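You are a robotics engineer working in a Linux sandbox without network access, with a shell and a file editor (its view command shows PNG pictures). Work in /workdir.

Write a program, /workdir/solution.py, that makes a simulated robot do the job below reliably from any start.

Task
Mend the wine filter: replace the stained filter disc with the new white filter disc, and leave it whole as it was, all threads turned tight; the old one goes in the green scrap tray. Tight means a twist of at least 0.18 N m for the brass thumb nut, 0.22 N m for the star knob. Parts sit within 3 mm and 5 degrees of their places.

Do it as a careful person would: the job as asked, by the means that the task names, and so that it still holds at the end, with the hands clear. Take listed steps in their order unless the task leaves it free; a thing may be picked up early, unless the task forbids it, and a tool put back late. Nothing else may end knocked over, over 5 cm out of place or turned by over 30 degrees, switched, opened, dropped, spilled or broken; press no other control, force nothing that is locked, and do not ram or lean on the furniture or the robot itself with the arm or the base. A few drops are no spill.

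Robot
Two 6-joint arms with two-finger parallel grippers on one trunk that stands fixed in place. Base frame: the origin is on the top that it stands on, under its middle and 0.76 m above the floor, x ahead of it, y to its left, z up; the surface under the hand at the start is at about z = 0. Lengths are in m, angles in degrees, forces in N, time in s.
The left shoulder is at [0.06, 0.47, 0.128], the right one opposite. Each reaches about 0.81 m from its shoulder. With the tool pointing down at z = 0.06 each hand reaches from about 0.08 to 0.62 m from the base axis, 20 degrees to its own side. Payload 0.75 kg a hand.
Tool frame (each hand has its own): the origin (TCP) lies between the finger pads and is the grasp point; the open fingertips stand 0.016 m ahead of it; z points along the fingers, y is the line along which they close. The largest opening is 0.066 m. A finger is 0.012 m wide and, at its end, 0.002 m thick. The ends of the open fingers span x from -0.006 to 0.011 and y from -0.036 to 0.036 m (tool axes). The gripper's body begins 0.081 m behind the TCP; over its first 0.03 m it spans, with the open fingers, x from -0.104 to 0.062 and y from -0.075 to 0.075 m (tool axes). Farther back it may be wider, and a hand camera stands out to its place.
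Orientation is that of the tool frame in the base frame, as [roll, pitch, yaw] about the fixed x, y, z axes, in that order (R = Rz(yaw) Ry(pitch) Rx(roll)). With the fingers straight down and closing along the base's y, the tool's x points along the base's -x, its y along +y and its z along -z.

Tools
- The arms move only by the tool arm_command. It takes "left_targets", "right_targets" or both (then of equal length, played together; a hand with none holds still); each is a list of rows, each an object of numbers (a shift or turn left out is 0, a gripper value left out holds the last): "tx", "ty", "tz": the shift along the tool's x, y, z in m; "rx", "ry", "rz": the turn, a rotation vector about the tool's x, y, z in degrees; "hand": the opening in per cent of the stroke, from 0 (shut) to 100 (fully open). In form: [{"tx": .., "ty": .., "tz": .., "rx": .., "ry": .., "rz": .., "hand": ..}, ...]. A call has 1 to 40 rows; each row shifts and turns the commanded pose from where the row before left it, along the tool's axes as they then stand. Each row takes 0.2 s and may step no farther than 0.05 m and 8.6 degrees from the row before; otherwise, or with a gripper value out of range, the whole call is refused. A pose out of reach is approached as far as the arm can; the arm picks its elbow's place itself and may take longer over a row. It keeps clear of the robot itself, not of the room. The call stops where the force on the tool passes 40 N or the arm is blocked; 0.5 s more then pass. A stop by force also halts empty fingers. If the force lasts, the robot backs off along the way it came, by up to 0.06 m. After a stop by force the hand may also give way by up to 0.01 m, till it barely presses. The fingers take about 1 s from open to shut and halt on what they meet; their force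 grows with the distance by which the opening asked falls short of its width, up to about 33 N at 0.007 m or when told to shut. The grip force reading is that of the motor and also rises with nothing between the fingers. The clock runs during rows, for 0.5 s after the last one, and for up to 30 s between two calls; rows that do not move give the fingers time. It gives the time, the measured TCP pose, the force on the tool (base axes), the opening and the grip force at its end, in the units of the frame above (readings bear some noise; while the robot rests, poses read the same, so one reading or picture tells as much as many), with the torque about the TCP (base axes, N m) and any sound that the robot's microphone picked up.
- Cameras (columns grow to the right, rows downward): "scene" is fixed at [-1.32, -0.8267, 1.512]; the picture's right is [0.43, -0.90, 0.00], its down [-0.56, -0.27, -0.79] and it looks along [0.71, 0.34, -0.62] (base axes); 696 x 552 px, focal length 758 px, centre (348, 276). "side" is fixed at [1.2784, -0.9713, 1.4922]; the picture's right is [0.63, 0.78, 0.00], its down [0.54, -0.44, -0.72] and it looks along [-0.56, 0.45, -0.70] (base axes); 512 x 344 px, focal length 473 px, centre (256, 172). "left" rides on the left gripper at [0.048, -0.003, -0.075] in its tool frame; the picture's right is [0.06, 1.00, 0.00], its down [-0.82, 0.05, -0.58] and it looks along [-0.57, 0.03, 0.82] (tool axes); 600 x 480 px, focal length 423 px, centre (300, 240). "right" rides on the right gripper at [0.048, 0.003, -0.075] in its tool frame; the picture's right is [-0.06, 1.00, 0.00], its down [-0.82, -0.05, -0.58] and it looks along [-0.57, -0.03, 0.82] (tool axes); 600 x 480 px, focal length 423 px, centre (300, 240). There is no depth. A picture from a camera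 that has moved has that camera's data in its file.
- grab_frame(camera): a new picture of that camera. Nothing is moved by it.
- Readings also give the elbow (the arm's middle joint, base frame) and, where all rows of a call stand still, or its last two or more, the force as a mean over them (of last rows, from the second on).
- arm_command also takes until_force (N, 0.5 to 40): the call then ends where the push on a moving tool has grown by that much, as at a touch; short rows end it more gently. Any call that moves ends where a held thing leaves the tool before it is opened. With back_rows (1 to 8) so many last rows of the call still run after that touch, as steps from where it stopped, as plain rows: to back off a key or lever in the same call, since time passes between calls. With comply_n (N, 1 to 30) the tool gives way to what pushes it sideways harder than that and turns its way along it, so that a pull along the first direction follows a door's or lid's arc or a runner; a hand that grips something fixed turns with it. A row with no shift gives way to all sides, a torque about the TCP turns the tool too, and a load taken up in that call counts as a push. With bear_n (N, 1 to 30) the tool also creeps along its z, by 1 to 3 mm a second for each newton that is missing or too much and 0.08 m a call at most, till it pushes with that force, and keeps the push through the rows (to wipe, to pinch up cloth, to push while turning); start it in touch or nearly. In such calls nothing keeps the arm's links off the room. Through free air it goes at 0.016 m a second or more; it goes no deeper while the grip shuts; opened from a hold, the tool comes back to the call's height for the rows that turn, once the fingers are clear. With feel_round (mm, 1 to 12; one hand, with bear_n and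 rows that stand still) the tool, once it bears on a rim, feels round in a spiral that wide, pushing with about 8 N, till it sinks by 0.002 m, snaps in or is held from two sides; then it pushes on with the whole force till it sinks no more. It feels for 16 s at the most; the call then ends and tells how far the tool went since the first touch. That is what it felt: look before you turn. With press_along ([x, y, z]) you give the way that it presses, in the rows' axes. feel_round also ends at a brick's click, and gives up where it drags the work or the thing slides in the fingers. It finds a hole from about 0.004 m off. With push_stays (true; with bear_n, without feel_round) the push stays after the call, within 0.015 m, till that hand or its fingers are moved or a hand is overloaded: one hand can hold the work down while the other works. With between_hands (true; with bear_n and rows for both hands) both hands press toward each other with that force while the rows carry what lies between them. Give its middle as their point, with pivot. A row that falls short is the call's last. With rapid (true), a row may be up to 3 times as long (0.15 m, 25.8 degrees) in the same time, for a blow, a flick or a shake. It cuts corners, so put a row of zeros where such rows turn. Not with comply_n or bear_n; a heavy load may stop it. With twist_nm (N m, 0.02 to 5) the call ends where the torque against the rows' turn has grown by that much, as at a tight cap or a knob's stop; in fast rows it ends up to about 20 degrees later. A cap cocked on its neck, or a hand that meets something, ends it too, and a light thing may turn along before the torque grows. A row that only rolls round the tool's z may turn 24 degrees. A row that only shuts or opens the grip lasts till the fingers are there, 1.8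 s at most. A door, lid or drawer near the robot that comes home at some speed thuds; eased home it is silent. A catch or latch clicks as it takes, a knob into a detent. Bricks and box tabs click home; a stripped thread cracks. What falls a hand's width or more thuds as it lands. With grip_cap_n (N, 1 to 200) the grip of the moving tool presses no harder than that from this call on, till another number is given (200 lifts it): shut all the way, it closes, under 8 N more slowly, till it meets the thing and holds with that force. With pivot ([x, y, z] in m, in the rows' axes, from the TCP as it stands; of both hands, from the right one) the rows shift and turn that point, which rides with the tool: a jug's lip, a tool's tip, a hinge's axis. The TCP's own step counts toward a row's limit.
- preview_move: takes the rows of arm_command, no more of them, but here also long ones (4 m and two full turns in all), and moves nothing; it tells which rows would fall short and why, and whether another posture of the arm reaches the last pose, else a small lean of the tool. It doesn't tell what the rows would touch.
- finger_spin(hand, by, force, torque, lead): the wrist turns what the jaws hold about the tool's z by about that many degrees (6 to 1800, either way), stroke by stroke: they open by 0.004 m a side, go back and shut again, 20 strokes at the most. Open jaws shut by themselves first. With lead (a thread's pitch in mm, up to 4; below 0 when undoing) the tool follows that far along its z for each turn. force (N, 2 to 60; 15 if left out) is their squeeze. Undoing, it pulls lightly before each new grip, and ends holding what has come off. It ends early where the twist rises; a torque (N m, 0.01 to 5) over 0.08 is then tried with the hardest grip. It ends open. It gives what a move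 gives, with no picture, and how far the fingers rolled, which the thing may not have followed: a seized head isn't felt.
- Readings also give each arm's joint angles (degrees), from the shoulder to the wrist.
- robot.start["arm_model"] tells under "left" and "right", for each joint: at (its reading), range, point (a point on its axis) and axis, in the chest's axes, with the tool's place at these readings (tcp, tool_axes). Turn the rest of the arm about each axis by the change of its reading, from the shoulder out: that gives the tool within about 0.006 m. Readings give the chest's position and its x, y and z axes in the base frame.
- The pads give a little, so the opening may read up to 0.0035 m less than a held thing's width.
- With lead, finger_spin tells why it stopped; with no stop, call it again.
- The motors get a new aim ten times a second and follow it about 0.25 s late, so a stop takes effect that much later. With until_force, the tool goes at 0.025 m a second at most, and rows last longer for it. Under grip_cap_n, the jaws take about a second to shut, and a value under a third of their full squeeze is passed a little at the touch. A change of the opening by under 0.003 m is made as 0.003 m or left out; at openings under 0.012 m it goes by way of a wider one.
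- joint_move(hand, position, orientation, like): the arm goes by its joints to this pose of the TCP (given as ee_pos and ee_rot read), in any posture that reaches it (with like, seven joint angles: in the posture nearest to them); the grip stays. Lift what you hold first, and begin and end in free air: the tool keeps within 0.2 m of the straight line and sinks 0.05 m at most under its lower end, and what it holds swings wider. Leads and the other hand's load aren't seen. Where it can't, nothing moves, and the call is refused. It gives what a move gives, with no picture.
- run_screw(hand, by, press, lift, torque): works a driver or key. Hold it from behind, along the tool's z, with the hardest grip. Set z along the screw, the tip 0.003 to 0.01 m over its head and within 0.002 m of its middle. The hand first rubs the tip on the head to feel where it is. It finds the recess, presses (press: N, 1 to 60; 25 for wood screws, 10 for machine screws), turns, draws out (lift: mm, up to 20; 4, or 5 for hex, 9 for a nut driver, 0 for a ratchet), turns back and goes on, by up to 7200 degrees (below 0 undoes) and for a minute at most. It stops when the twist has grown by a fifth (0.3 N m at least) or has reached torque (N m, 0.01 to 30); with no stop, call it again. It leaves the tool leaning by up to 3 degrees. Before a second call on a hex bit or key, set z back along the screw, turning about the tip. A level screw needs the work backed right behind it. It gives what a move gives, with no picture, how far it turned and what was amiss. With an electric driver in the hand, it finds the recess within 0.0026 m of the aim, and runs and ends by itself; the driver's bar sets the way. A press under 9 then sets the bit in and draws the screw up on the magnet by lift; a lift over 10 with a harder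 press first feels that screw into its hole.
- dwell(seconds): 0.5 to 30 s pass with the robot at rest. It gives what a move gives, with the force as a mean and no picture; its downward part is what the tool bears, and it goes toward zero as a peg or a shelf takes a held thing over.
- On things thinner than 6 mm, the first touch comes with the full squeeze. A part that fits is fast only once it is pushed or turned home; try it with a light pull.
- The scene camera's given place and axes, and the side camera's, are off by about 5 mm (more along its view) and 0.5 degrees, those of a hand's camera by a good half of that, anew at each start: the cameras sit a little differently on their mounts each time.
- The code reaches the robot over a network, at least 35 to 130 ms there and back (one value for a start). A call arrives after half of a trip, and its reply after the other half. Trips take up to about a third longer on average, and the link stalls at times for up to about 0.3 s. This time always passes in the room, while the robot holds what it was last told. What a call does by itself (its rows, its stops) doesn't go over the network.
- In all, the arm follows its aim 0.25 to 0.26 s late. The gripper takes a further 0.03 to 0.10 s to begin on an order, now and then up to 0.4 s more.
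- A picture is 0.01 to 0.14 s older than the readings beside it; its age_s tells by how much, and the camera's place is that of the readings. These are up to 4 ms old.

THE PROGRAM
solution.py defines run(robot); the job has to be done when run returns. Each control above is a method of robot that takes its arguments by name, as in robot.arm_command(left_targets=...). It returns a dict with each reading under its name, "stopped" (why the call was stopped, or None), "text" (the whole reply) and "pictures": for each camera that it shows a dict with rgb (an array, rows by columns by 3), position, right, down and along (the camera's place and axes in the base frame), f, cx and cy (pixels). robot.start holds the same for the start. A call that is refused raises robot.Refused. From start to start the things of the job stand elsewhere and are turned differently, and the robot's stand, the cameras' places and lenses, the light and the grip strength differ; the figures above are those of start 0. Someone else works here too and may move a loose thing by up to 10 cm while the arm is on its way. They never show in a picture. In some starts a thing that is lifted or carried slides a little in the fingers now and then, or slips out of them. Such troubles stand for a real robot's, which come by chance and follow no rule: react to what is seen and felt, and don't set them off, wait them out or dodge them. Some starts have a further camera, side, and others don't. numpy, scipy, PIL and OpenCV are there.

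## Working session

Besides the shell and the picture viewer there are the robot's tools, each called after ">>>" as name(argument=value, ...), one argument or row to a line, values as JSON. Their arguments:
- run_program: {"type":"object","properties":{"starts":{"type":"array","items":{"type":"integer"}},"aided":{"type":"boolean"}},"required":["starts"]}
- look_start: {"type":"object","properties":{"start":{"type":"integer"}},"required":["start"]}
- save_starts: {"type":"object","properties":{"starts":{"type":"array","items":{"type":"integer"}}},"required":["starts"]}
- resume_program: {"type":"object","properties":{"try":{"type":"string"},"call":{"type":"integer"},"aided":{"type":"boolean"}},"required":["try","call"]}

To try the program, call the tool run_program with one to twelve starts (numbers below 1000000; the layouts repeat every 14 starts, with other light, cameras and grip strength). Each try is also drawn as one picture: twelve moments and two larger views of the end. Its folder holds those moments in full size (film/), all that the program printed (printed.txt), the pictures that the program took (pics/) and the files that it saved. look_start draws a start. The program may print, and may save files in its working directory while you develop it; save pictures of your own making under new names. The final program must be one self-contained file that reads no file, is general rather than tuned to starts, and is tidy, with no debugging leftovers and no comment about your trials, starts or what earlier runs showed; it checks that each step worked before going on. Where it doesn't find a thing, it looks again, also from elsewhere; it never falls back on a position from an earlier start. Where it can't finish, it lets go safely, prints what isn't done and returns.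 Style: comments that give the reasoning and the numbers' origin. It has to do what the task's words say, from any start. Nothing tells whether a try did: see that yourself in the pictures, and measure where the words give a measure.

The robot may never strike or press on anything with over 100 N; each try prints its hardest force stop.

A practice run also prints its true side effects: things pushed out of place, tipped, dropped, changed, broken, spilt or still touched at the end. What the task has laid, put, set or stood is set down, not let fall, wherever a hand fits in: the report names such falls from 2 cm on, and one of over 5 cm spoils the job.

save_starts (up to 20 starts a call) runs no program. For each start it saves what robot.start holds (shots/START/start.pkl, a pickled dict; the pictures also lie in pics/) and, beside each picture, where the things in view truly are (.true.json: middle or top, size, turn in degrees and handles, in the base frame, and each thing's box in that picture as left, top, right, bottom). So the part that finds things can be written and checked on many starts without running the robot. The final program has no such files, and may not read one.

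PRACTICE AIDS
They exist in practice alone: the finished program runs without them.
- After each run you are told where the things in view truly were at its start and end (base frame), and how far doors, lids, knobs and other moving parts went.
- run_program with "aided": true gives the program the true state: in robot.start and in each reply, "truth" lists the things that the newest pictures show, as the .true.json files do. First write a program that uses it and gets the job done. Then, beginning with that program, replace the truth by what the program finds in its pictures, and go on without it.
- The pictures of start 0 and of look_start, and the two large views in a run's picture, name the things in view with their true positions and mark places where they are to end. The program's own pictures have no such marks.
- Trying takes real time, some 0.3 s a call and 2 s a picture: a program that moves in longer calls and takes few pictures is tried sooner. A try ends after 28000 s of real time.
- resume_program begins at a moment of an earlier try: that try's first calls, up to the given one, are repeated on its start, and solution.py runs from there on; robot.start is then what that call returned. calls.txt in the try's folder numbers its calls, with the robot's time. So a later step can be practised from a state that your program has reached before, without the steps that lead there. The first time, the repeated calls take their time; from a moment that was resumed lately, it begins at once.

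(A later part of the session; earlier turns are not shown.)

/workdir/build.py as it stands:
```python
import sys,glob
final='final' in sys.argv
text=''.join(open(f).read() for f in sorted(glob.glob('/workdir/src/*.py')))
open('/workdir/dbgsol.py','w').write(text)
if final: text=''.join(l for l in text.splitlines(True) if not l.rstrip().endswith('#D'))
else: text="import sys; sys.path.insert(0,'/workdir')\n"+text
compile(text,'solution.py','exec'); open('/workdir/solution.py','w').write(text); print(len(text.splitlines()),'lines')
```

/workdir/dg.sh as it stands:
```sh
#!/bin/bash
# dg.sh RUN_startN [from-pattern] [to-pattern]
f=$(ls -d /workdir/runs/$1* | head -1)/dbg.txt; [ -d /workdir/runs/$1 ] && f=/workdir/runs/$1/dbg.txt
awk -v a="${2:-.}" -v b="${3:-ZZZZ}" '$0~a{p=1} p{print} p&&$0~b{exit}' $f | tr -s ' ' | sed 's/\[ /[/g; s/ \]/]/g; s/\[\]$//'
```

```bash
cd /workdir && sed -n 1,330p src/c_job.py
```

```text
TIPS = 0.016
ROD_TOP = 0.134
TRAVEL = 0.2
HIGH = 0.32
MAST = np.zeros(3)
STROKE = 165 * RAD
SPIN = 155 * RAD
LEAN = 45 * RAD


def hand_points(opening):
    """Points on the fingers and the hand's body in the tool frame, and the margin that each should keep."""
    fingers = [(x + slope * back, side * (opening / 2 + 0.001 + flare * back), TIPS - back)
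               for back in (0, 0.01, 0.02, 0.035, 0.05, 0.07) for side in (-1, 1)
               for x, slope in ((-0.0014, -0.355), (0.0084, 0.2)) for flare in (0.1, 0.435)]
    body = [(x, y, z) for x in np.linspace(-0.104, 0.062, 8) for y in np.linspace(-0.075, 0.075, 7) for z in (-0.081, -0.14)
            if abs(x) < 0.035 or abs(y) < 0.03]
    points = np.array(fingers + body + [(0.062, 0, -0.065), (0, 0, -0.2), (0, 0, -0.25)])
    return points, 0.001 + 0.05 * (TIPS - points[:, 2]) + 2 * (TIPS - points[:, 2]) ** 3


class Hand:
    """An arm at work, with what it knows of the table in its own calibrated frame."""

    def __init__(self, robot, side, far):
        self.arm = Arm(robot, side)
        self.far = far
        self.foot, self.centred = None, False
        self.board = None
        self.stack = []
        self.places = {}
        self.spots = {}
        self.astray = {}
        self.lean = 0.0
        self.held = Fit(np.zeros(3), np.eye(3), 0.0)

    # What stands where

    def seat(self, part):
        return self.foot + UP * part.seat

    def on_rod(self, place):
        return apart(place, self.foot) < 0.012

    def things(self, part):
        """What stands about, but for part, as upright cylinders."""
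        x, y, z = self.foot
        solids = [(x, y, 2, z - 1, z), (x, y, 0.082, z, z + 0.034), (x, y, 0.006, z, z + ROD_TOP), (*MAST[:2], 0.045, z, 1),
                  (x + self.far + 5, y, 5, z + 0.03, z + 0.21)]
        if self.board is not None:
            solids.append((*self.board[:2], 0.085, z, z + 0.0135))
        for other, top in {**self.places, **{other: self.seat(other) for other in self.stack}}.items():
            if other is not part:
                solids += [(*top[:2], radius, top[2] + low, top[2] + high) for _, _, radius, low, high in other.solids]
        return solids

    def free_spots(self, part):
        """Places on the table where the part and the hand have room, the nearest to the filter first."""
        room = max(part.radius + 0.01, 0.05)
        taken = [(self.board, 0.106)] + [(spot, other.radius + 0.025) for other, spot in self.spots.items() if other is not part]
        for radius in np.arange(0.115 + room, 0.4, 0.01):
            ring = [self.foot + radius * toward(angle) for angle in np.arange(0, 360, 5) * RAD]
            ring = [(min(apart(spot, place) - size for place, size in taken), tuple(spot)) for spot in ring
                    if 0.24 < apart(spot, self.arm.shoulder) < 0.48 and apart(spot, MAST) > 0.19 and spot[0] > 0]
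            yield from (np.array(spot) for gap, spot in sorted(ring, reverse=True) if gap > room)

    def reserve(self, part):
        self.spots[part] = next(self.free_spots(part), None)
        if self.spots[part] is None:
            raise Failed("there is no room for the %s" % part.name)

    # Looking

    def travel(self, tcp, axes, height=TRAVEL):
        """To tcp, by way of a height that clears the filter."""
        arm = self.arm
        if apart(tcp, arm.tcp) < 0.03:
            return arm.move(tcp, axes)
        if arm.tcp[2] < height - 0.01:
            arm.move(at_height(arm.tcp, height), arm.axes)
        arm.move([at_height(tcp, height), tcp] if tcp[2] < height - 0.01 else tcp, axes)

    def rest(self):
        place = at_height(self.arm.shoulder + 0.22 * toward(self.arm.inward * 10 * RAD), HIGH)
        self.travel(place, self.arm.down(place), HIGH)

    def lookouts(self, guess=None):
        """Views from a fan of high poses, the best for guess first; each with the middle of what it shows."""
        arm = self.arm
        fan = [at_height(arm.shoulder + radius * toward(arm.inward * bearing * RAD), HIGH)
               for radius, bearings in ((0.25, (55, 80, 30, 5)), (0.42, (55, 80, 30, 5)), (0.15, (35, 95))) for bearing in bearings]
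        fan = [(place, place + 0.12 * toward(arm.bearing(place))) for place in fan if apart(place, MAST) > 0.14]
        for place, middle in fan if guess is None else sorted(fan, key=lambda pair: apart(pair[1], guess)):
            self.travel(place, arm.down(place), HIGH)
            yield arm.look(), middle

    def look_round(self, part, z, guess=None, give=0.003, lean=0.002):
        for view, middle in self.lookouts(guess):
            fit = find(view, part, at_height(middle, z), 0.25, give, lean)
            if fit:
                yield fit.top

    def look_at(self, point, spin, back, z):
        """A view of point from the height z and so far back, turned by spin degrees; None if the mast is in the way."""
        arm = self.arm
        heading = arm.bearing(point) - arm.inward * spin * RAD
        place = at_height(point - back * toward(heading), z)
        if apart(place, MAST) < 0.15 or apart(place, arm.shoulder) < 0.14:
            return None
        place = arm.in_reach(place, arm.down(place))
        spin = arm.spin(place, turn(UP * (heading - arm.bearing(place))) @ arm.down(place))
        self.travel(place, arm.down(place, np.clip(spin, -SPIN, SPIN)))
        return arm.look()

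    def calibrate(self, part, top, poses):
        arm = self.arm
        sightings = []
        for pose in poses:
            view = self.look_at(top, *pose)
            fit = view and find(view, part, top, 0.06, 0.015, 0.2)
            if fit:
                sightings.append((arm.q, (fit.top - view.place) @ view.axes, fit.axes[:, 2] @ view.axes))
                top, worst = arm.calibrate(sightings)
                say("cal", mm(top), mm(worst), (arm.errors[:6] / RAD).round(1))  #D
        return top if len(sightings) >= 4 and worst < 0.005 else None

    def plain_axes(self, part, top, spin):
        """Tool axes for the grip from above. The fingers lean outward only by as much as the arm needs to reach."""
        highest = at_height(top, self.foot[2] + 0.182) if part is OLD and self.on_rod(top) else top + UP * 0.03
        for self.lean in np.arange(0, -41, -4) * RAD:
            if apart(self.arm.in_reach(highest, self.arm.down(top, 0.0, self.lean)), highest) == 0:
                break
        return self.arm.down(top, 0.0 if self.lean else spin, self.lean)

    def hover(self, part, top, spin=0.0):
        """The top of the upright part that is expected at top, from close by; None if it isn't there."""
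        self.travel(top + UP * 0.06, self.plain_axes(part, top, spin))
        fit = find(self.arm.look(), part, top, 0.035)
        return fit.top if fit and abs(fit.top[2] - top[2]) < 0.006 else None

    def possible(self, part, fit, sunk):
        """Whether the part can lie so: not in the table, not in the air, and not where the lower disc is."""
        lowest = (fit.top + part.hull @ fit.axes.T)[:, 2].min() - self.foot[2]
        return (-sunk < lowest < (ROD_TOP + 0.015 if apart(fit.top, self.foot) < 0.13 else 0.1)
                and np.linalg.norm(fit.at(part.waist) - self.seat(LOWER) - UP * LOWER.waist) > 0.014)

    def inspect(self, part, point):
        """The pose of a part that lies anyhow at point, from three sides; None if it isn't that part."""
        z = max(point[2] + 0.11, TRAVEL)
        views = (self.look_at(point, spin, 0.04 + 0.7 * (z - point[2]), z) for spin in (0, 70, -70, 130, -130, 35, -35))
        views = list(islice(filter(None, views), 3))
        fits = [agree(views, part, fit) for view in views for fit in find_lying(view, part, point, 0.045, 2)[:3]]
        fits += [agree(views, part, fit.turned_over(part)) for fit in best_first(fits)[:2]]
        fits = [fit for fit in fits if fit.share > (0.65 if part is DOME else 0.55) and self.possible(part, fit, 0.005)]
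        say("  inspect", part.name, [(mm(f.at(-part.height / 2)).tolist(), round(f.tilt / RAD), f.share.round(2).item()) for f in best_first(fits)[:3]])  #D
        things = self.things(part)

        def merit(fit):
            # A part rests on something. The nut and the dome's neck look the same from both ends: they count as
            # lying the way they were last known to, if they can.
            rests = abs(gaps(fit.top + part.hull @ fit.axes.T, things).min()) < 0.004
            return fit.share + 0.08 * rests + 0.2 * (part in (NUT, DOME) and fit.axes[:, 2] @ self.astray.get(part, UP) > 0)

        return max(fits, key=merit, default=None)

    def seek(self, part):
        """The pose of a part that isn't where or as it was left."""
        say("SEEK", part.name)  #D
        guess = self.places[part]
        known = [self.seat(other) if other in self.stack else self.places[other] for other in {*self.stack, *self.places} - {part}]
        aimed = ((self.look_at(guess, spin, 0.11, HIGH), guess) for spin in (0, 80, -80))
        for view, middle in chain(aimed, self.lookouts(guess)):
            if view is None:
                continue
            fits = [fit for z in (0.02, 0.11) for fit in find_lying(view, part, at_height(middle, self.foot[2] + z), 0.25, 6)]
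            fits = [fit for fit in best_first(fits) if fit.share > 0.55 and self.possible(part, fit, 0.02)]
            # By its edges alone the dome's neck is easily taken for a hub, the nut or the knob in the same line of sight.
            passed = list(known) if part is DOME else []
            for fit in fits:
                point = fit.at(part.waist)
                if len(passed) < len(known) * (part is DOME) + 2 and all(view.off_ray(other, point) > 0.015 for other in passed):
                    say("  candidate", mm(point), round(fit.tilt / RAD), "%.2f" % fit.share)  #D
                    passed.append(point)
                    fit = self.inspect(part, point)
                    if fit:
                        return fit
        raise Lost("the %s can't be found" % part.name)

    # Taking and setting down

    def grip_place(self, part, top):
        """The TCP's place for the deepest grip; on a thread the fingertips stay 4.5 mm clear of what lies below."""
        depth = part.depth
        if part.pitch and self.on_rod(top):
            depth = min(depth, top[2] - self.seat(part)[2] + part.height - 0.0045)
        return top + UP * (TIPS - depth)

    def close_in(self, part, fit, tcp, axes):
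        """Down round the part to tcp, and shut. Whether the part is held."""
        arm = self.arm
        if not arm.slide(tcp, axes) and arm.tcp[2] > tcp[2] + 0.003:
            return False
        if not arm.settle(tcp, axes) and part in self.stack:
            return False
        say("  ready", mm((arm.tcp - tcp) @ axes))  #D
        self.held = Fit((fit.top - arm.tcp) @ arm.axes, axes.T @ fit.axes, fit.share)
        return arm.shut_on(part)

    def seize(self, part, top, axes):
        """From just above the upright part: a last look, down round it and shut."""
        fit = find(self.arm.look(), part, top, 0.012)
        if not fit:
            return False
        self.places[part] = fit.top
        if part in self.stack:
            self.foot[:2] = fit.top[:2]
        return self.close_in(part, fit, self.grip_place(part, fit.top), axes)

    def pick(self, part, top, spin):
        say("PICK", part.name)  #D
        axes = self.plain_axes(part, top, spin)
        self.travel(top + UP * 0.035, axes)
        if not (self.arm.slide(self.grip_place(part, top) + UP * 0.014, axes, step=0.007) and self.seize(part, top, axes)):
            raise Failed("the %s wasn't gripped" % part.name)

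    def in_hand(self, part):
        """Measure anew where the held, upright part's top lies in the tool frame: it may have slid."""
        arm = self.arm
        fit = find(arm.look(), part, self.held_top(), 0.008, 0.004, 0.1, least=0.4)
        if fit:
            say("held", part.name, mm((fit.top - arm.tcp) @ arm.axes), "slid", mm((fit.top - arm.tcp) @ arm.axes - self.held.top), ((fit.axes[:, 2] @ arm.axes)[:2] / RAD).round(1), "share %.2f" % fit.share, arm.opening)  #D
            self.held = self.held._replace(top=(fit.top - arm.tcp) @ arm.axes)

    def held_top(self):
        return self.arm.tcp + self.arm.axes @ self.held.top

    def hang(self, part, axes):
        """How far the held part hangs below the TCP."""
        return -((self.held.top + part.hull @ self.held.axes.T) @ axes.T)[:, 2].min()

    def present_spin(self):
        return np.clip(self.arm.spin(*self.arm.pose()), -SPIN, SPIN)

    def over_rod(self, part, axes):
        """The TCP's height at which the held part clears the rod, even after a slide."""
        return self.foot[2] + ROD_TOP + self.hang(part, axes) + 0.016

    def lift(self, part):
        """Up off the rod, the peg or the table."""
        arm = self.arm
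        start, axes = arm.tcp, arm.axes
        free = min(self.over_rod(part, axes) - 0.02, self.foot[2] + 0.16)
        if not self.on_rod(self.held_top()):
            arm.slide(start + UP * 0.012, axes, step=0.007, play=0.001)
        elif start[2] < free and not arm.slide(at_height(start, free), axes, 0.012, give=0.025, play=0.001):
            raise Failed("the %s sticks on the rod" % part.name)
        if part in self.stack:
            self.stack.remove(part)

    def put_down(self, part, spot, spin):
        say("PUT", part.name, mm(spot))  #D
        arm = self.arm
        axes = arm.down(spot, spin, self.lean)
        height = self.over_rod(part, axes)
        arm.move([at_height(arm.tcp, height), at_height(spot, height), spot + UP * (self.hang(part, axes) + 0.04)], axes)
        axis = axes @ self.held.axes[:, 2]
        if angle_between(axis, UP) < 8 * RAD:
            self.in_hand(part)
        tcp = at_height(spot - axes @ self.held.top, spot[2] + self.hang(part, axes))
        arm.move(tcp + UP * 0.014, axes)
        arm.slide(tcp - UP * 0.01, axes, 0.005, give=0.007)
        say("down at", mm(arm.tcp - tcp))  #D
        self.places[part] = at_height(self.held_top(), spot[2] + part.height)
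        arm.let_go()
        arm.move(at_height(arm.tcp, self.places[part][2] + 0.06), axes)
        self.astray[part] = axis
        if angle_between(axis, UP) < 30 * RAD:
            del self.astray[part]

    # A part that has fallen or been moved

    def room(self, tcp, axes, things, opening=0.066):
        """By how much the hand at this pose keeps its margins to the things."""
        points, margins = hand_points(opening)
        return (gaps(tcp + points @ axes.T, things) - margins).min()

    def choose_grip(self, part, fit, passed):
        """TCP, spin and lean for a grip across the part's axis, as nearly from its top as the arm and the room allow.
        The fingers close along a level line, so that the hand can come straight down."""
        arm, things = self.arm, self.things(part)
        point, axis = fit.at(part.grasp), fit.axes[:, 2]
        across = (np.arctan2(axis[1], axis[0]) - arm.bearing(point)) % (15 * RAD)
        grips = []
        for spin, lean in product(across + np.arange(-180, 166, 15) * RAD, np.linspace(-LEAN, LEAN, 9)):
            axes = arm.down(point, spin, lean)
            held = axis @ axes
            askew = abs(np.arctan2(held[0], -held[2]))
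            if abs(held[1]) > 0.2 or askew > 150 * RAD or any(abs(spin - other) < 40 * RAD for other in passed):
                continue
            for past in (0.013, 0.009, 0.006, 0.003):
                tcp = point - axes @ [0.003, 0, TIPS - past]
                if self.room((tcp - fit.top) @ fit.axes, fit.axes.T @ axes, part.solids, part.width + 0.014) < -0.0015:
                    continue
                room = self.room(tcp, axes, things)
                cost = (askew + 0.8 * abs(lean) + 2 * abs(held[1]) + 0.05 * abs(spin) + (askew > LEAN + 15 * RAD)
                        + 0.002 / past - 20 * min(room, 0.01) - 400 * min(room, 0))
                grips.append((cost, tuple(tcp), spin, lean))
        for cost, tcp, spin, lean in sorted(grips):
            if arm.reaches(np.array(tcp), spin, lean):
                say("  grip plan", mm(np.array(tcp)), round(spin / RAD), round(lean / RAD), "cost %.2f" % cost)  #D
                return np.array(tcp), spin, lean
        raise Lost("the %s lies where the hand can't take it" % part.name)

    def choose_spot(self, part, leans):
        """A spot and a spin at which the hand can lean by each of these angles."""
        arm, things, now = self.arm, self.things(part), self.present_spin()
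        best = None
        for spot in chain([self.spots[part]], [] if part is OLD else self.free_spots(part)):
            for spin in sorted(np.arange(-150, 151, 30) * RAD, key=lambda spin: abs(spin - now)):
                tcp = spot + UP * max(self.hang(part, arm.down(spot, spin, leans[0])), 0.025)
                room = min(self.room(tcp, arm.down(spot, spin, lean), things) for lean in leans)
                if (best is None or room > best[0] + 0.002) and all(arm.reaches(tcp, spin, lean) for lean in leans):
                    if room > 0:
                        return spot, spin
                    best = room, spot, spin
        if best is None:
            raise Failed("there is no room to stand the %s up" % part.name)
        return best[1:]
```

```bash
cd /workdir && sed -n 331,640p src/c_job.py
```

```text
    def stand_up(self, part, fit, passed):
        """Take the part as it lies and set it down on its spot: upright if the hand's lean allows, else on its side,
        from where the next grip can stand it up. passed holds the spins of grips that have come to nothing."""
        say("STAND UP", part.name, mm(fit.top), round(fit.tilt / RAD))  #D
        arm = self.arm
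        tcp, spin, lean = self.choose_grip(part, fit, passed)
        passed.append(spin)
        axes, above = arm.down(tcp, spin, lean), at_height(tcp, max(tcp[2] + 0.07, TRAVEL))
        self.travel(above, arm.down(tcp, spin))
        arm.move(above, axes)
        arm.move(tcp + UP * 0.045, axes)
        seen = refine([arm.look()], part.rims, fit.top, fit.axes, 0.002, 0.03, (14, 10, 6, 3, 2))
        say("  last look", mm(seen.top - fit.top), "%.2f" % seen.share)  #D
        if seen.share > 0.45 and np.linalg.norm(seen.top - fit.top) < 0.01:
            fit, tcp = seen, tcp + seen.at(part.grasp) - fit.at(part.grasp)
        if not (arm.slide(tcp + UP * 0.012, axes, step=0.008) and self.close_in(part, fit, tcp, axes)):
            raise Failed("the %s wasn't gripped" % part.name)
        passed.clear()
        self.lift(part)
        askew = np.arctan2(self.held.axes[0, 2], -self.held.axes[2, 2])
        aim = 0.0 if abs(askew) < LEAN + 25 * RAD else np.sign(askew) * np.pi / 2
        self.lean = np.clip(askew - aim, -LEAN, LEAN)
        spot, new_spin = self.choose_spot(part, [self.lean, -np.sign(aim) * LEAN] if aim else [self.lean])
        self.spots[part] = spot
        height = max(TRAVEL, *(self.over_rod(part, arm.down(tcp, spin, tilt)) for tilt in (lean, 0, self.lean)))
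        arm.move(at_height(arm.tcp, height), axes)
        if abs(lean) + abs(self.lean) > 20 * RAD:
            arm.move(at_height(arm.tcp, height), arm.down(tcp, spin))
            arm.move(at_height(spot, height), arm.down(spot, new_spin))
            arm.move(at_height(spot, height), arm.down(spot, new_spin, self.lean))
        self.put_down(part, spot, new_spin)
        self.straighten()

    def straighten(self):
        """Straight up, and the fingers straight down again."""
        arm = self.arm
        above = at_height(arm.tcp, max(arm.tcp[2], TRAVEL))
        arm.move(above, arm.axes)
        arm.move(above, arm.down(above, self.present_spin()))

    # Threads

    def regrip(self, part, top, q6):
        arm = self.arm
        for _ in range(3):
            arm.let_go()
            arm.roll(q6 - arm.q[5])
            axes = arm.down(top, arm.spin(*arm.pose()))
            arm.nudge(self.grip_place(part, top) + UP * 0.011, axes)
            if self.seize(part, top, axes):
                return self.places[part]
        raise Failed("the %s can't be gripped again" % part.name)

    def comes_up(self):
        arm = self.arm
        return arm.slide(arm.tcp + UP * 0.008, arm.down(arm.tcp, arm.spin(*arm.pose())), give=0.0075, play=0.001)

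    def unscrew(self, part):
        arm, top = self.arm, self.places[part]
        for stroke in range(int(part.thread / part.pitch) + 6):
            arm.press(0.004)
            angle = STROKE - arm.q[5]
            arm.roll(angle, 18)
            if self.comes_up():
                say("OFF after", stroke + 1)  #D
                return
            top = self.regrip(part, top + UP * part.pitch * angle / (2 * np.pi), -STROKE)
        raise Failed("the %s doesn't come off" % part.name)

    def thread_on(self, part):
        """Bring the held part over the rod and down it."""
        say("FIT", part.name)  #D
        arm = self.arm
        axes = arm.down(self.foot, self.present_spin(), self.lean)
        height = self.over_rod(part, axes)
        entry = min(height, self.foot[2] + 0.195)
        arm.move([at_height(arm.tcp, height), at_height(self.foot, height), at_height(self.foot, entry)], axes)
        self.in_hand(part)
        rest = self.seat(part) + UP * part.thread
        tcp = rest - axes @ self.held.top
        arm.slide(at_height(tcp, arm.tcp[2] - 0.016), axes)
        if arm.tcp[2] < tcp[2] + 0.02 or arm.slide(tcp + UP * 0.014, axes, 0.008, give=0.009, play=0.001):
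            arm.slide(tcp - UP * 0.008, axes, 0.005, give=0.008, play=0.001)
        self.in_hand(part)
        say("fitted", part.name, mm(self.held_top() - rest))  #D
        if self.held_top()[2] > rest[2] + 0.0045:
            raise Failed("the %s doesn't go on" % part.name)
        if part is NUT and self.held_top()[2] < rest[2] - 0.005:
            self.held = self.held.turned_over(part)
            raise Failed("the %s is upside down" % part.name)
        self.places[part] = rest
        self.stack.append(part)

    def screw_on(self, part):
        arm, top = self.arm, self.places[part]
        friction = []
        for stroke in range(int(part.thread / part.pitch) + 6):
            arm.press(0.006)
            start = arm.q[5]
            if top[2] - self.seat(part)[2] > part.pitch + 0.0012:
                if arm.roll(-STROKE - start, 15, still=3, twist_nm=0.25):
                    friction.append(arm.twist)
            else:
                free, firm = np.median(friction or [0.16]), 0
                while arm.q[5] > -STROKE + 5 * RAD:
                    arm.roll(-(4 if arm.twist - free > 0.05 else 15) * RAD, still=3)
                    firm = firm + 1 if arm.twist - free > 1.25 * part.tight else 0
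                    if arm.twist - free > 1.6 * part.tight or firm == 3:
                        say("TIGHT", arm.twist, friction)  #D
                        return
            if stroke == 0 and self.comes_up():
                raise Failed("the %s's thread doesn't take" % part.name)
            top = self.regrip(part, top + UP * part.pitch * (arm.q[5] - start) / (2 * np.pi), STROKE)
        raise Failed("the %s doesn't get tight" % part.name)

    # The steps of the job

    def locate(self, part, spin, passed):
        """The top of the part, upright on the rod or on its spot. One that is elsewhere is first brought to its spot."""
        for _ in range(5):
            top = None if part in self.astray else self.hover(part, self.places[part], spin)
            if top is not None:
                self.places[part] = top
                return top
            fit = self.seek(part)
            self.places[part] = fit.top
            if part in self.stack:
                if fit.tilt < 4 * RAD and -0.004 < fit.top[2] - self.seat(part)[2] < part.thread + 0.004:
                    self.foot[:2] = fit.top[:2]
                    self.astray.pop(part, None)
                    continue
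                self.stack.remove(part)
            self.astray[part] = fit.axes[:, 2]
            if part not in self.spots:
                self.reserve(part)
            self.stand_up(part, fit, passed)
        raise Failed("the %s doesn't stay upright" % part.name)

    def centre(self):
        """Find the filter's axis by the uppermost part on it, and see that this sits at its height."""
        part = self.stack[-1]
        for guess in chain([self.seat(part)], self.look_round(part, self.seat(part)[2], self.foot)):
            top = self.hover(part, guess)
            say("SEATED", part.name, top is not None and mm(top - self.seat(part)))  #D
            if top is not None and -0.005 < top[2] - self.seat(part)[2] < 0.003:
                if part.pitch or apart(top, self.foot) > 0.0015:
                    self.foot[:2] = top[:2]
                self.places[part], self.centred = top, True
                return
        raise Failed("the %s isn't seen in its place" % part.name)

    def take_off(self, part, passed):
        spin = -SPIN if part.pitch else 0.0
        top = self.locate(part, spin, passed)
        if part in self.stack or apart(top, self.spots[part]) > 0.04:
            self.pick(part, top, spin)
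            if part.pitch and part in self.stack:
                self.unscrew(part)
            self.lift(part)
            self.put_down(part, self.spots[part], self.present_spin())
            self.locate(part, self.present_spin(), passed)

    def put_on(self, part, passed):
        spin = SPIN if part.pitch else 0.0
        top = self.locate(part, spin, passed)
        if part not in self.stack and not self.centred:
            self.centre()
            top = self.locate(part, spin, passed)
        self.pick(part, top, spin)
        if part not in self.stack or not part.pitch:
            self.lift(part)
            self.thread_on(part)
        if part.pitch:
            self.screw_on(part)
        self.arm.let_go()
        self.arm.move(at_height(self.arm.tcp, self.seat(part)[2] + 0.06), self.arm.axes)
        self.centre()
        self.spots.pop(part, None)

    def withdraw(self):
        """Leave a step that went wrong: what is held is set down on its spot, or left on its thread; the hand goes up."""
        arm, part = self.arm, self.arm.load
        if part and not (part.pitch and part in self.stack and not self.comes_up()):
            if part not in self.spots:
                self.reserve(part)
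            self.lift(part)
            self.put_down(part, self.spots[part], self.present_spin())
        arm.let_go()
        self.straighten()

    def persist(self, step, part):
        """Do a step; after a slip or a miss, look afresh and do it again."""
        passed, failed = [], False
        for _ in range(6):
            try:
                if failed:
                    self.withdraw()
                return step(part, passed)
            except Lost:
                raise
            except Failed as why:
                print("Trying again:", why)
                say("AGAIN", why)  #D
                failed, self.centred = True, False
                if isinstance(why, Slipped):
                    self.astray[part], self.places[part] = UP, self.held_top()
        raise Failed("the %s couldn't be brought to its place" % part.name)


def survey(worker):
    """Calibrate the left arm on the new disc, find the filter, and choose where its parts are to wait."""
    for top in worker.look_round(NEW, 0.042, give=0.015, lean=0.2):
        top = worker.calibrate(NEW, top, [(50, 0.08, 0.25), (-40, 0.09, 0.2), (10, 0.06, 0.13), (70, 0.1, 0.21),
                                          (-120, 0.08, 0.21), (130, 0.15, 0.22), (135, 0.2, 0.21)])
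        if top is not None:
            break
    else:
        raise Failed("the new disc can't be found")
    worker.places[NEW], worker.board = top, top - UP * 0.042
    table = worker.board[2]
    for top in worker.look_round(KNOB, table + KNOB.seat, np.array([0.2, 0, 0])):
        top = worker.hover(KNOB, top)
        if top is not None:
            break
    else:
        raise Failed("the filter can't be found")
    worker.foot, worker.stack = at_height(top, table), [LOWER, OLD, NUT, DOME, KNOB]
    for part in (DOME, KNOB, NUT):
        worker.reserve(part)


def scrap(helper, guess):
    """Calibrate the right arm on the stained disc, find the tray, and lay the disc in it."""
    for top in helper.look_round(OLD, OLD.seat, guess, give=0.015, lean=0.2):
        top = helper.calibrate(OLD, top, [(-25, 0.15, 0.27), (40, 0.1, 0.22), (0, 0.12, 0.25), (-25, 0.07, 0.19),
                                          (-55, 0.11, 0.24), (-85, 0.08, 0.21)])
        if top is not None:
            break
    else:
        raise Failed("the stained disc can't be found")
    helper.places[OLD], helper.foot, helper.stack = top, top - UP * OLD.seat, [LOWER, OLD]
    for _ in range(3):
        trays = (find_tray(view, helper.foot[2]) for view, _ in helper.lookouts(helper.spots.get(OLD)))
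        helper.spots[OLD] = tray = next((tray for tray in trays if tray is not None), None)
        if tray is None:
            raise Failed("the tray can't be found")
        if OLD not in helper.stack and apart(helper.places[OLD], tray) < 0.03:
            return
        helper.persist(helper.take_off, OLD)
    raise Failed("the stained disc isn't in the tray")


def mend(worker, helper):
    helper.rest()
    survey(worker)
    for part in (KNOB, DOME, NUT):
        worker.places[part] = worker.seat(part)
        worker.persist(worker.take_off, part)
    worker.rest()
    scrap(helper, worker.foot)
    helper.rest()
    worker.stack.remove(OLD)
    worker.places.pop(OLD, None)
    worker.centre()
    for part in (NEW, NUT, DOME, KNOB):
        worker.persist(worker.put_on, part)
    worker.rest()


def run(robot):
    robot = Proxy(robot)  #D
    hands = Hand(robot, "left", 0.29), Hand(robot, "right", 0.2)
    try:
        for hand in hands:
            hand.arm.wake()
        mend(*hands)
        print("The filter is mended.")
    except (Failed, robot.Refused) as why:
        print("Not finished:", why)
        say("FAILED", why)  #D
        for hand in hands:
            try:
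                hand.withdraw()
                hand.rest()
            except (Failed, robot.Refused) as why:
                print("The %s hand isn't clear:" % hand.arm.side, why)
    finally:  #D
        robot.finish()  #D
```

```bash
cd /workdir; cat hook.py; cat dq.sh; cat ex_rec.py; ls
```

```text
import pickle, numpy as np
np.set_printoptions(suppress=True, precision=4, linewidth=250)
P=None
def mm(v): return (np.asarray(v)*1000).round(1)
def say(*a):
    if P is None:
        if VERBOSE: print(*a)
        return
    with open('dbg.txt','a') as f: print('%d %.0f'%(len(P.log)-1,P.t),*a,file=f)
VERBOSE=False
def saw(arm):
    import sys
    f=sys._getframe(2); tag=f.f_code.co_name+' '+getattr(f.f_locals.get('part'),'name','')
    P.views.append((tag,arm.side,len(P.log)-1,arm.q.copy(),arm.errors.copy(),arm.opening))
    say('#',tag,changed(P.log[-1][2].get('truth')))
class Proxy:
    def __init__(s, robot):
        global P; P=s; _last.clear()
        s._r = robot; s.views = []; s.start = robot.start; s.Refused = robot.Refused; s.log = [('start', {}, robot.start)]; s.t=0
    def __getattr__(s, name):
        def call(**kw):
            r = getattr(s._r, name)(**kw); q=dict(r); s.t=r.get('t',s.t)
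            q['pictures']={k:{a:b for a,b in p.items() if a!='rgb'} for k,p in r.get('pictures',{}).items()}
            s.log.append((name, kw, q))
            e=[l for l in r['text'].split('\n') if not l.startswith(('t:','left_','right_','chest','head','left joints','right joints'))]
            if name!='grab_frame' and e: say('EVENT',str(e)[:260])
            return r
        return call
    def finish(s):
        if any(r[2].get('truth') for r in s.log[:1]):
            r=s._r.grab_frame(camera='scene'); say('# end',changed(r.get('truth')))
        pickle.dump(s.log, open('log.pkl', 'wb')); pickle.dump(s.views, open('views.pkl', 'wb'))
_last={}
def changed(truth):
    out=[]
    for t in truth or []:
        if 'centre' not in t: continue
        n=t['name'].replace('filter ','').replace('brass thumb ','').replace('star ','').replace('wine ','').replace(' disc','')
        v=(tuple(round(x*1000) for x in t['centre']),t.get('tilt'),t.get('yaw'))
        if v not in _last.setdefault(n,[]):
            _last[n]=(_last[n]+[v])[-(2 if n=='white' else 1):]; out.append('%s %s t%s y%s'%(n,*v))
    return '; '.join(out)
def restore(robot, run, start, call, foot):
    """Hands as they were at that call of an earlier run."""
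    import glob, dbgsol
    d=glob.glob('/workdir/runs/%03d_start%s'%(run,start))[0]
    log,views=pickle.load(open(d+'/log.pkl','rb')),pickle.load(open(d+'/views.pkl','rb'))
    class R: start=log[0][2]
    hands=[]
    for side in ('left','right'):
        h=dbgsol.Hand(R,side,0.29 if side=='left' else 0.2); h.arm.robot=robot
        mine=[v for v in views if v[1]==side]
        if mine: h.arm.errors=mine[-1][4].copy()
        h.arm.read(robot.start); h.arm.wake(); h.foot=np.array(foot); hands.append(h)
    robot.log[0]=('start',{},log[0][2])
    return hands
def counter(name):
    import os
    f='/workdir/%s.cnt'%name; n=int(open(f).read()) if os.path.exists(f) else 0
    open(f,'w').write(str(n+1)); return n
def truth_of(robot,name,cams=('scene','side','left')):
    for c in cams:
        try: r=robot._r.grab_frame(camera=c)
        except Exception: continue
        t=[t for t in r['truth'] if t['name'].endswith(name) and 'centre' in t and abs(t['centre'][2]-0.048)+abs(t['centre'][0]-0.245)+abs(t['centre'][1]+0.007)>0.005]
        if t: return t[0]
#!/bin/bash
# brief log
/workdir/dg.sh "$@" | grep -v -E "nudge|[lr] move|marks|roll|# look_at *$" | sed -E 's/; (glass|water|orange|apple|fruit|disc board|board|leaflet|base|scrap|green)[^;]*//g' | cut -c1-170
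import sys; sys.path.insert(0,'/workdir')
from dbgsol import *
import hook
def run(robot):
    robot=Proxy(robot)
    try:
        t=robot.start['t']; print('t',t)
        w,r=hook.restore(robot,26,3,0,[0.2389,-0.0106,0.0007])
        w.board=np.array([.264,.2044,0.0007]); w.places={NEW:w.board+UP*.042}
        for p in (DOME,KNOB,NUT): w.reserve(p)
        if t<400:
            w.stack=[LOWER,OLD,NUT,DOME]; w.astray[KNOB]=UP; w.places[KNOB]=w.foot+[0,.06,.18]
            w.withdraw(); w.persist(w.take_off,KNOB)
        else:
            w.stack=[LOWER]; w.places.update({NUT:np.array([.4062,.2797,.0157]),DOME:np.array([.0857,.1719,.0967]),KNOB:np.array([.419,.17,.0277])})
            todo=open('/workdir/scen.txt').read().split()
            todo=todo[hook.counter('rec')%len(todo)].split(',')
            w.withdraw()
            for k in todo:
                part=globals()[k[1:]]
                if k[0]=='f': w.astray[part]=UP; w.places[part]=w.foot+[0,.06,.18]; (part in w.spots or w.reserve(part)); w.persist(w.take_off,part)
                else: w.persist(w.put_on,part)
        print('done')
    except Failed as e: print('failed',e)
    finally: robot.finish()
__pycache__
build.py
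dbgsol.py
dg.sh
dq.sh
ex_carry.py
ex_drop.py
ex_rec.py
hook.py
knob.cnt
mont.py
off.py
off2.py
old
pics
pv.py
rec.cnt
rest.cnt
runs
scen.txt
shots
solution.py
src
start0
t_d.py
t_knob.py
t_ly.py
t_ly2.py
t_reg.py
t_v.py
t_z.py
v
vz.py
```

```bash
cd /workdir && python3 build.py; nproc; uptime
```

```text
1322 lines
2
 13:32:42 up  7:48,  0 users,  load average: 0.00, 0.02, 0.01
```

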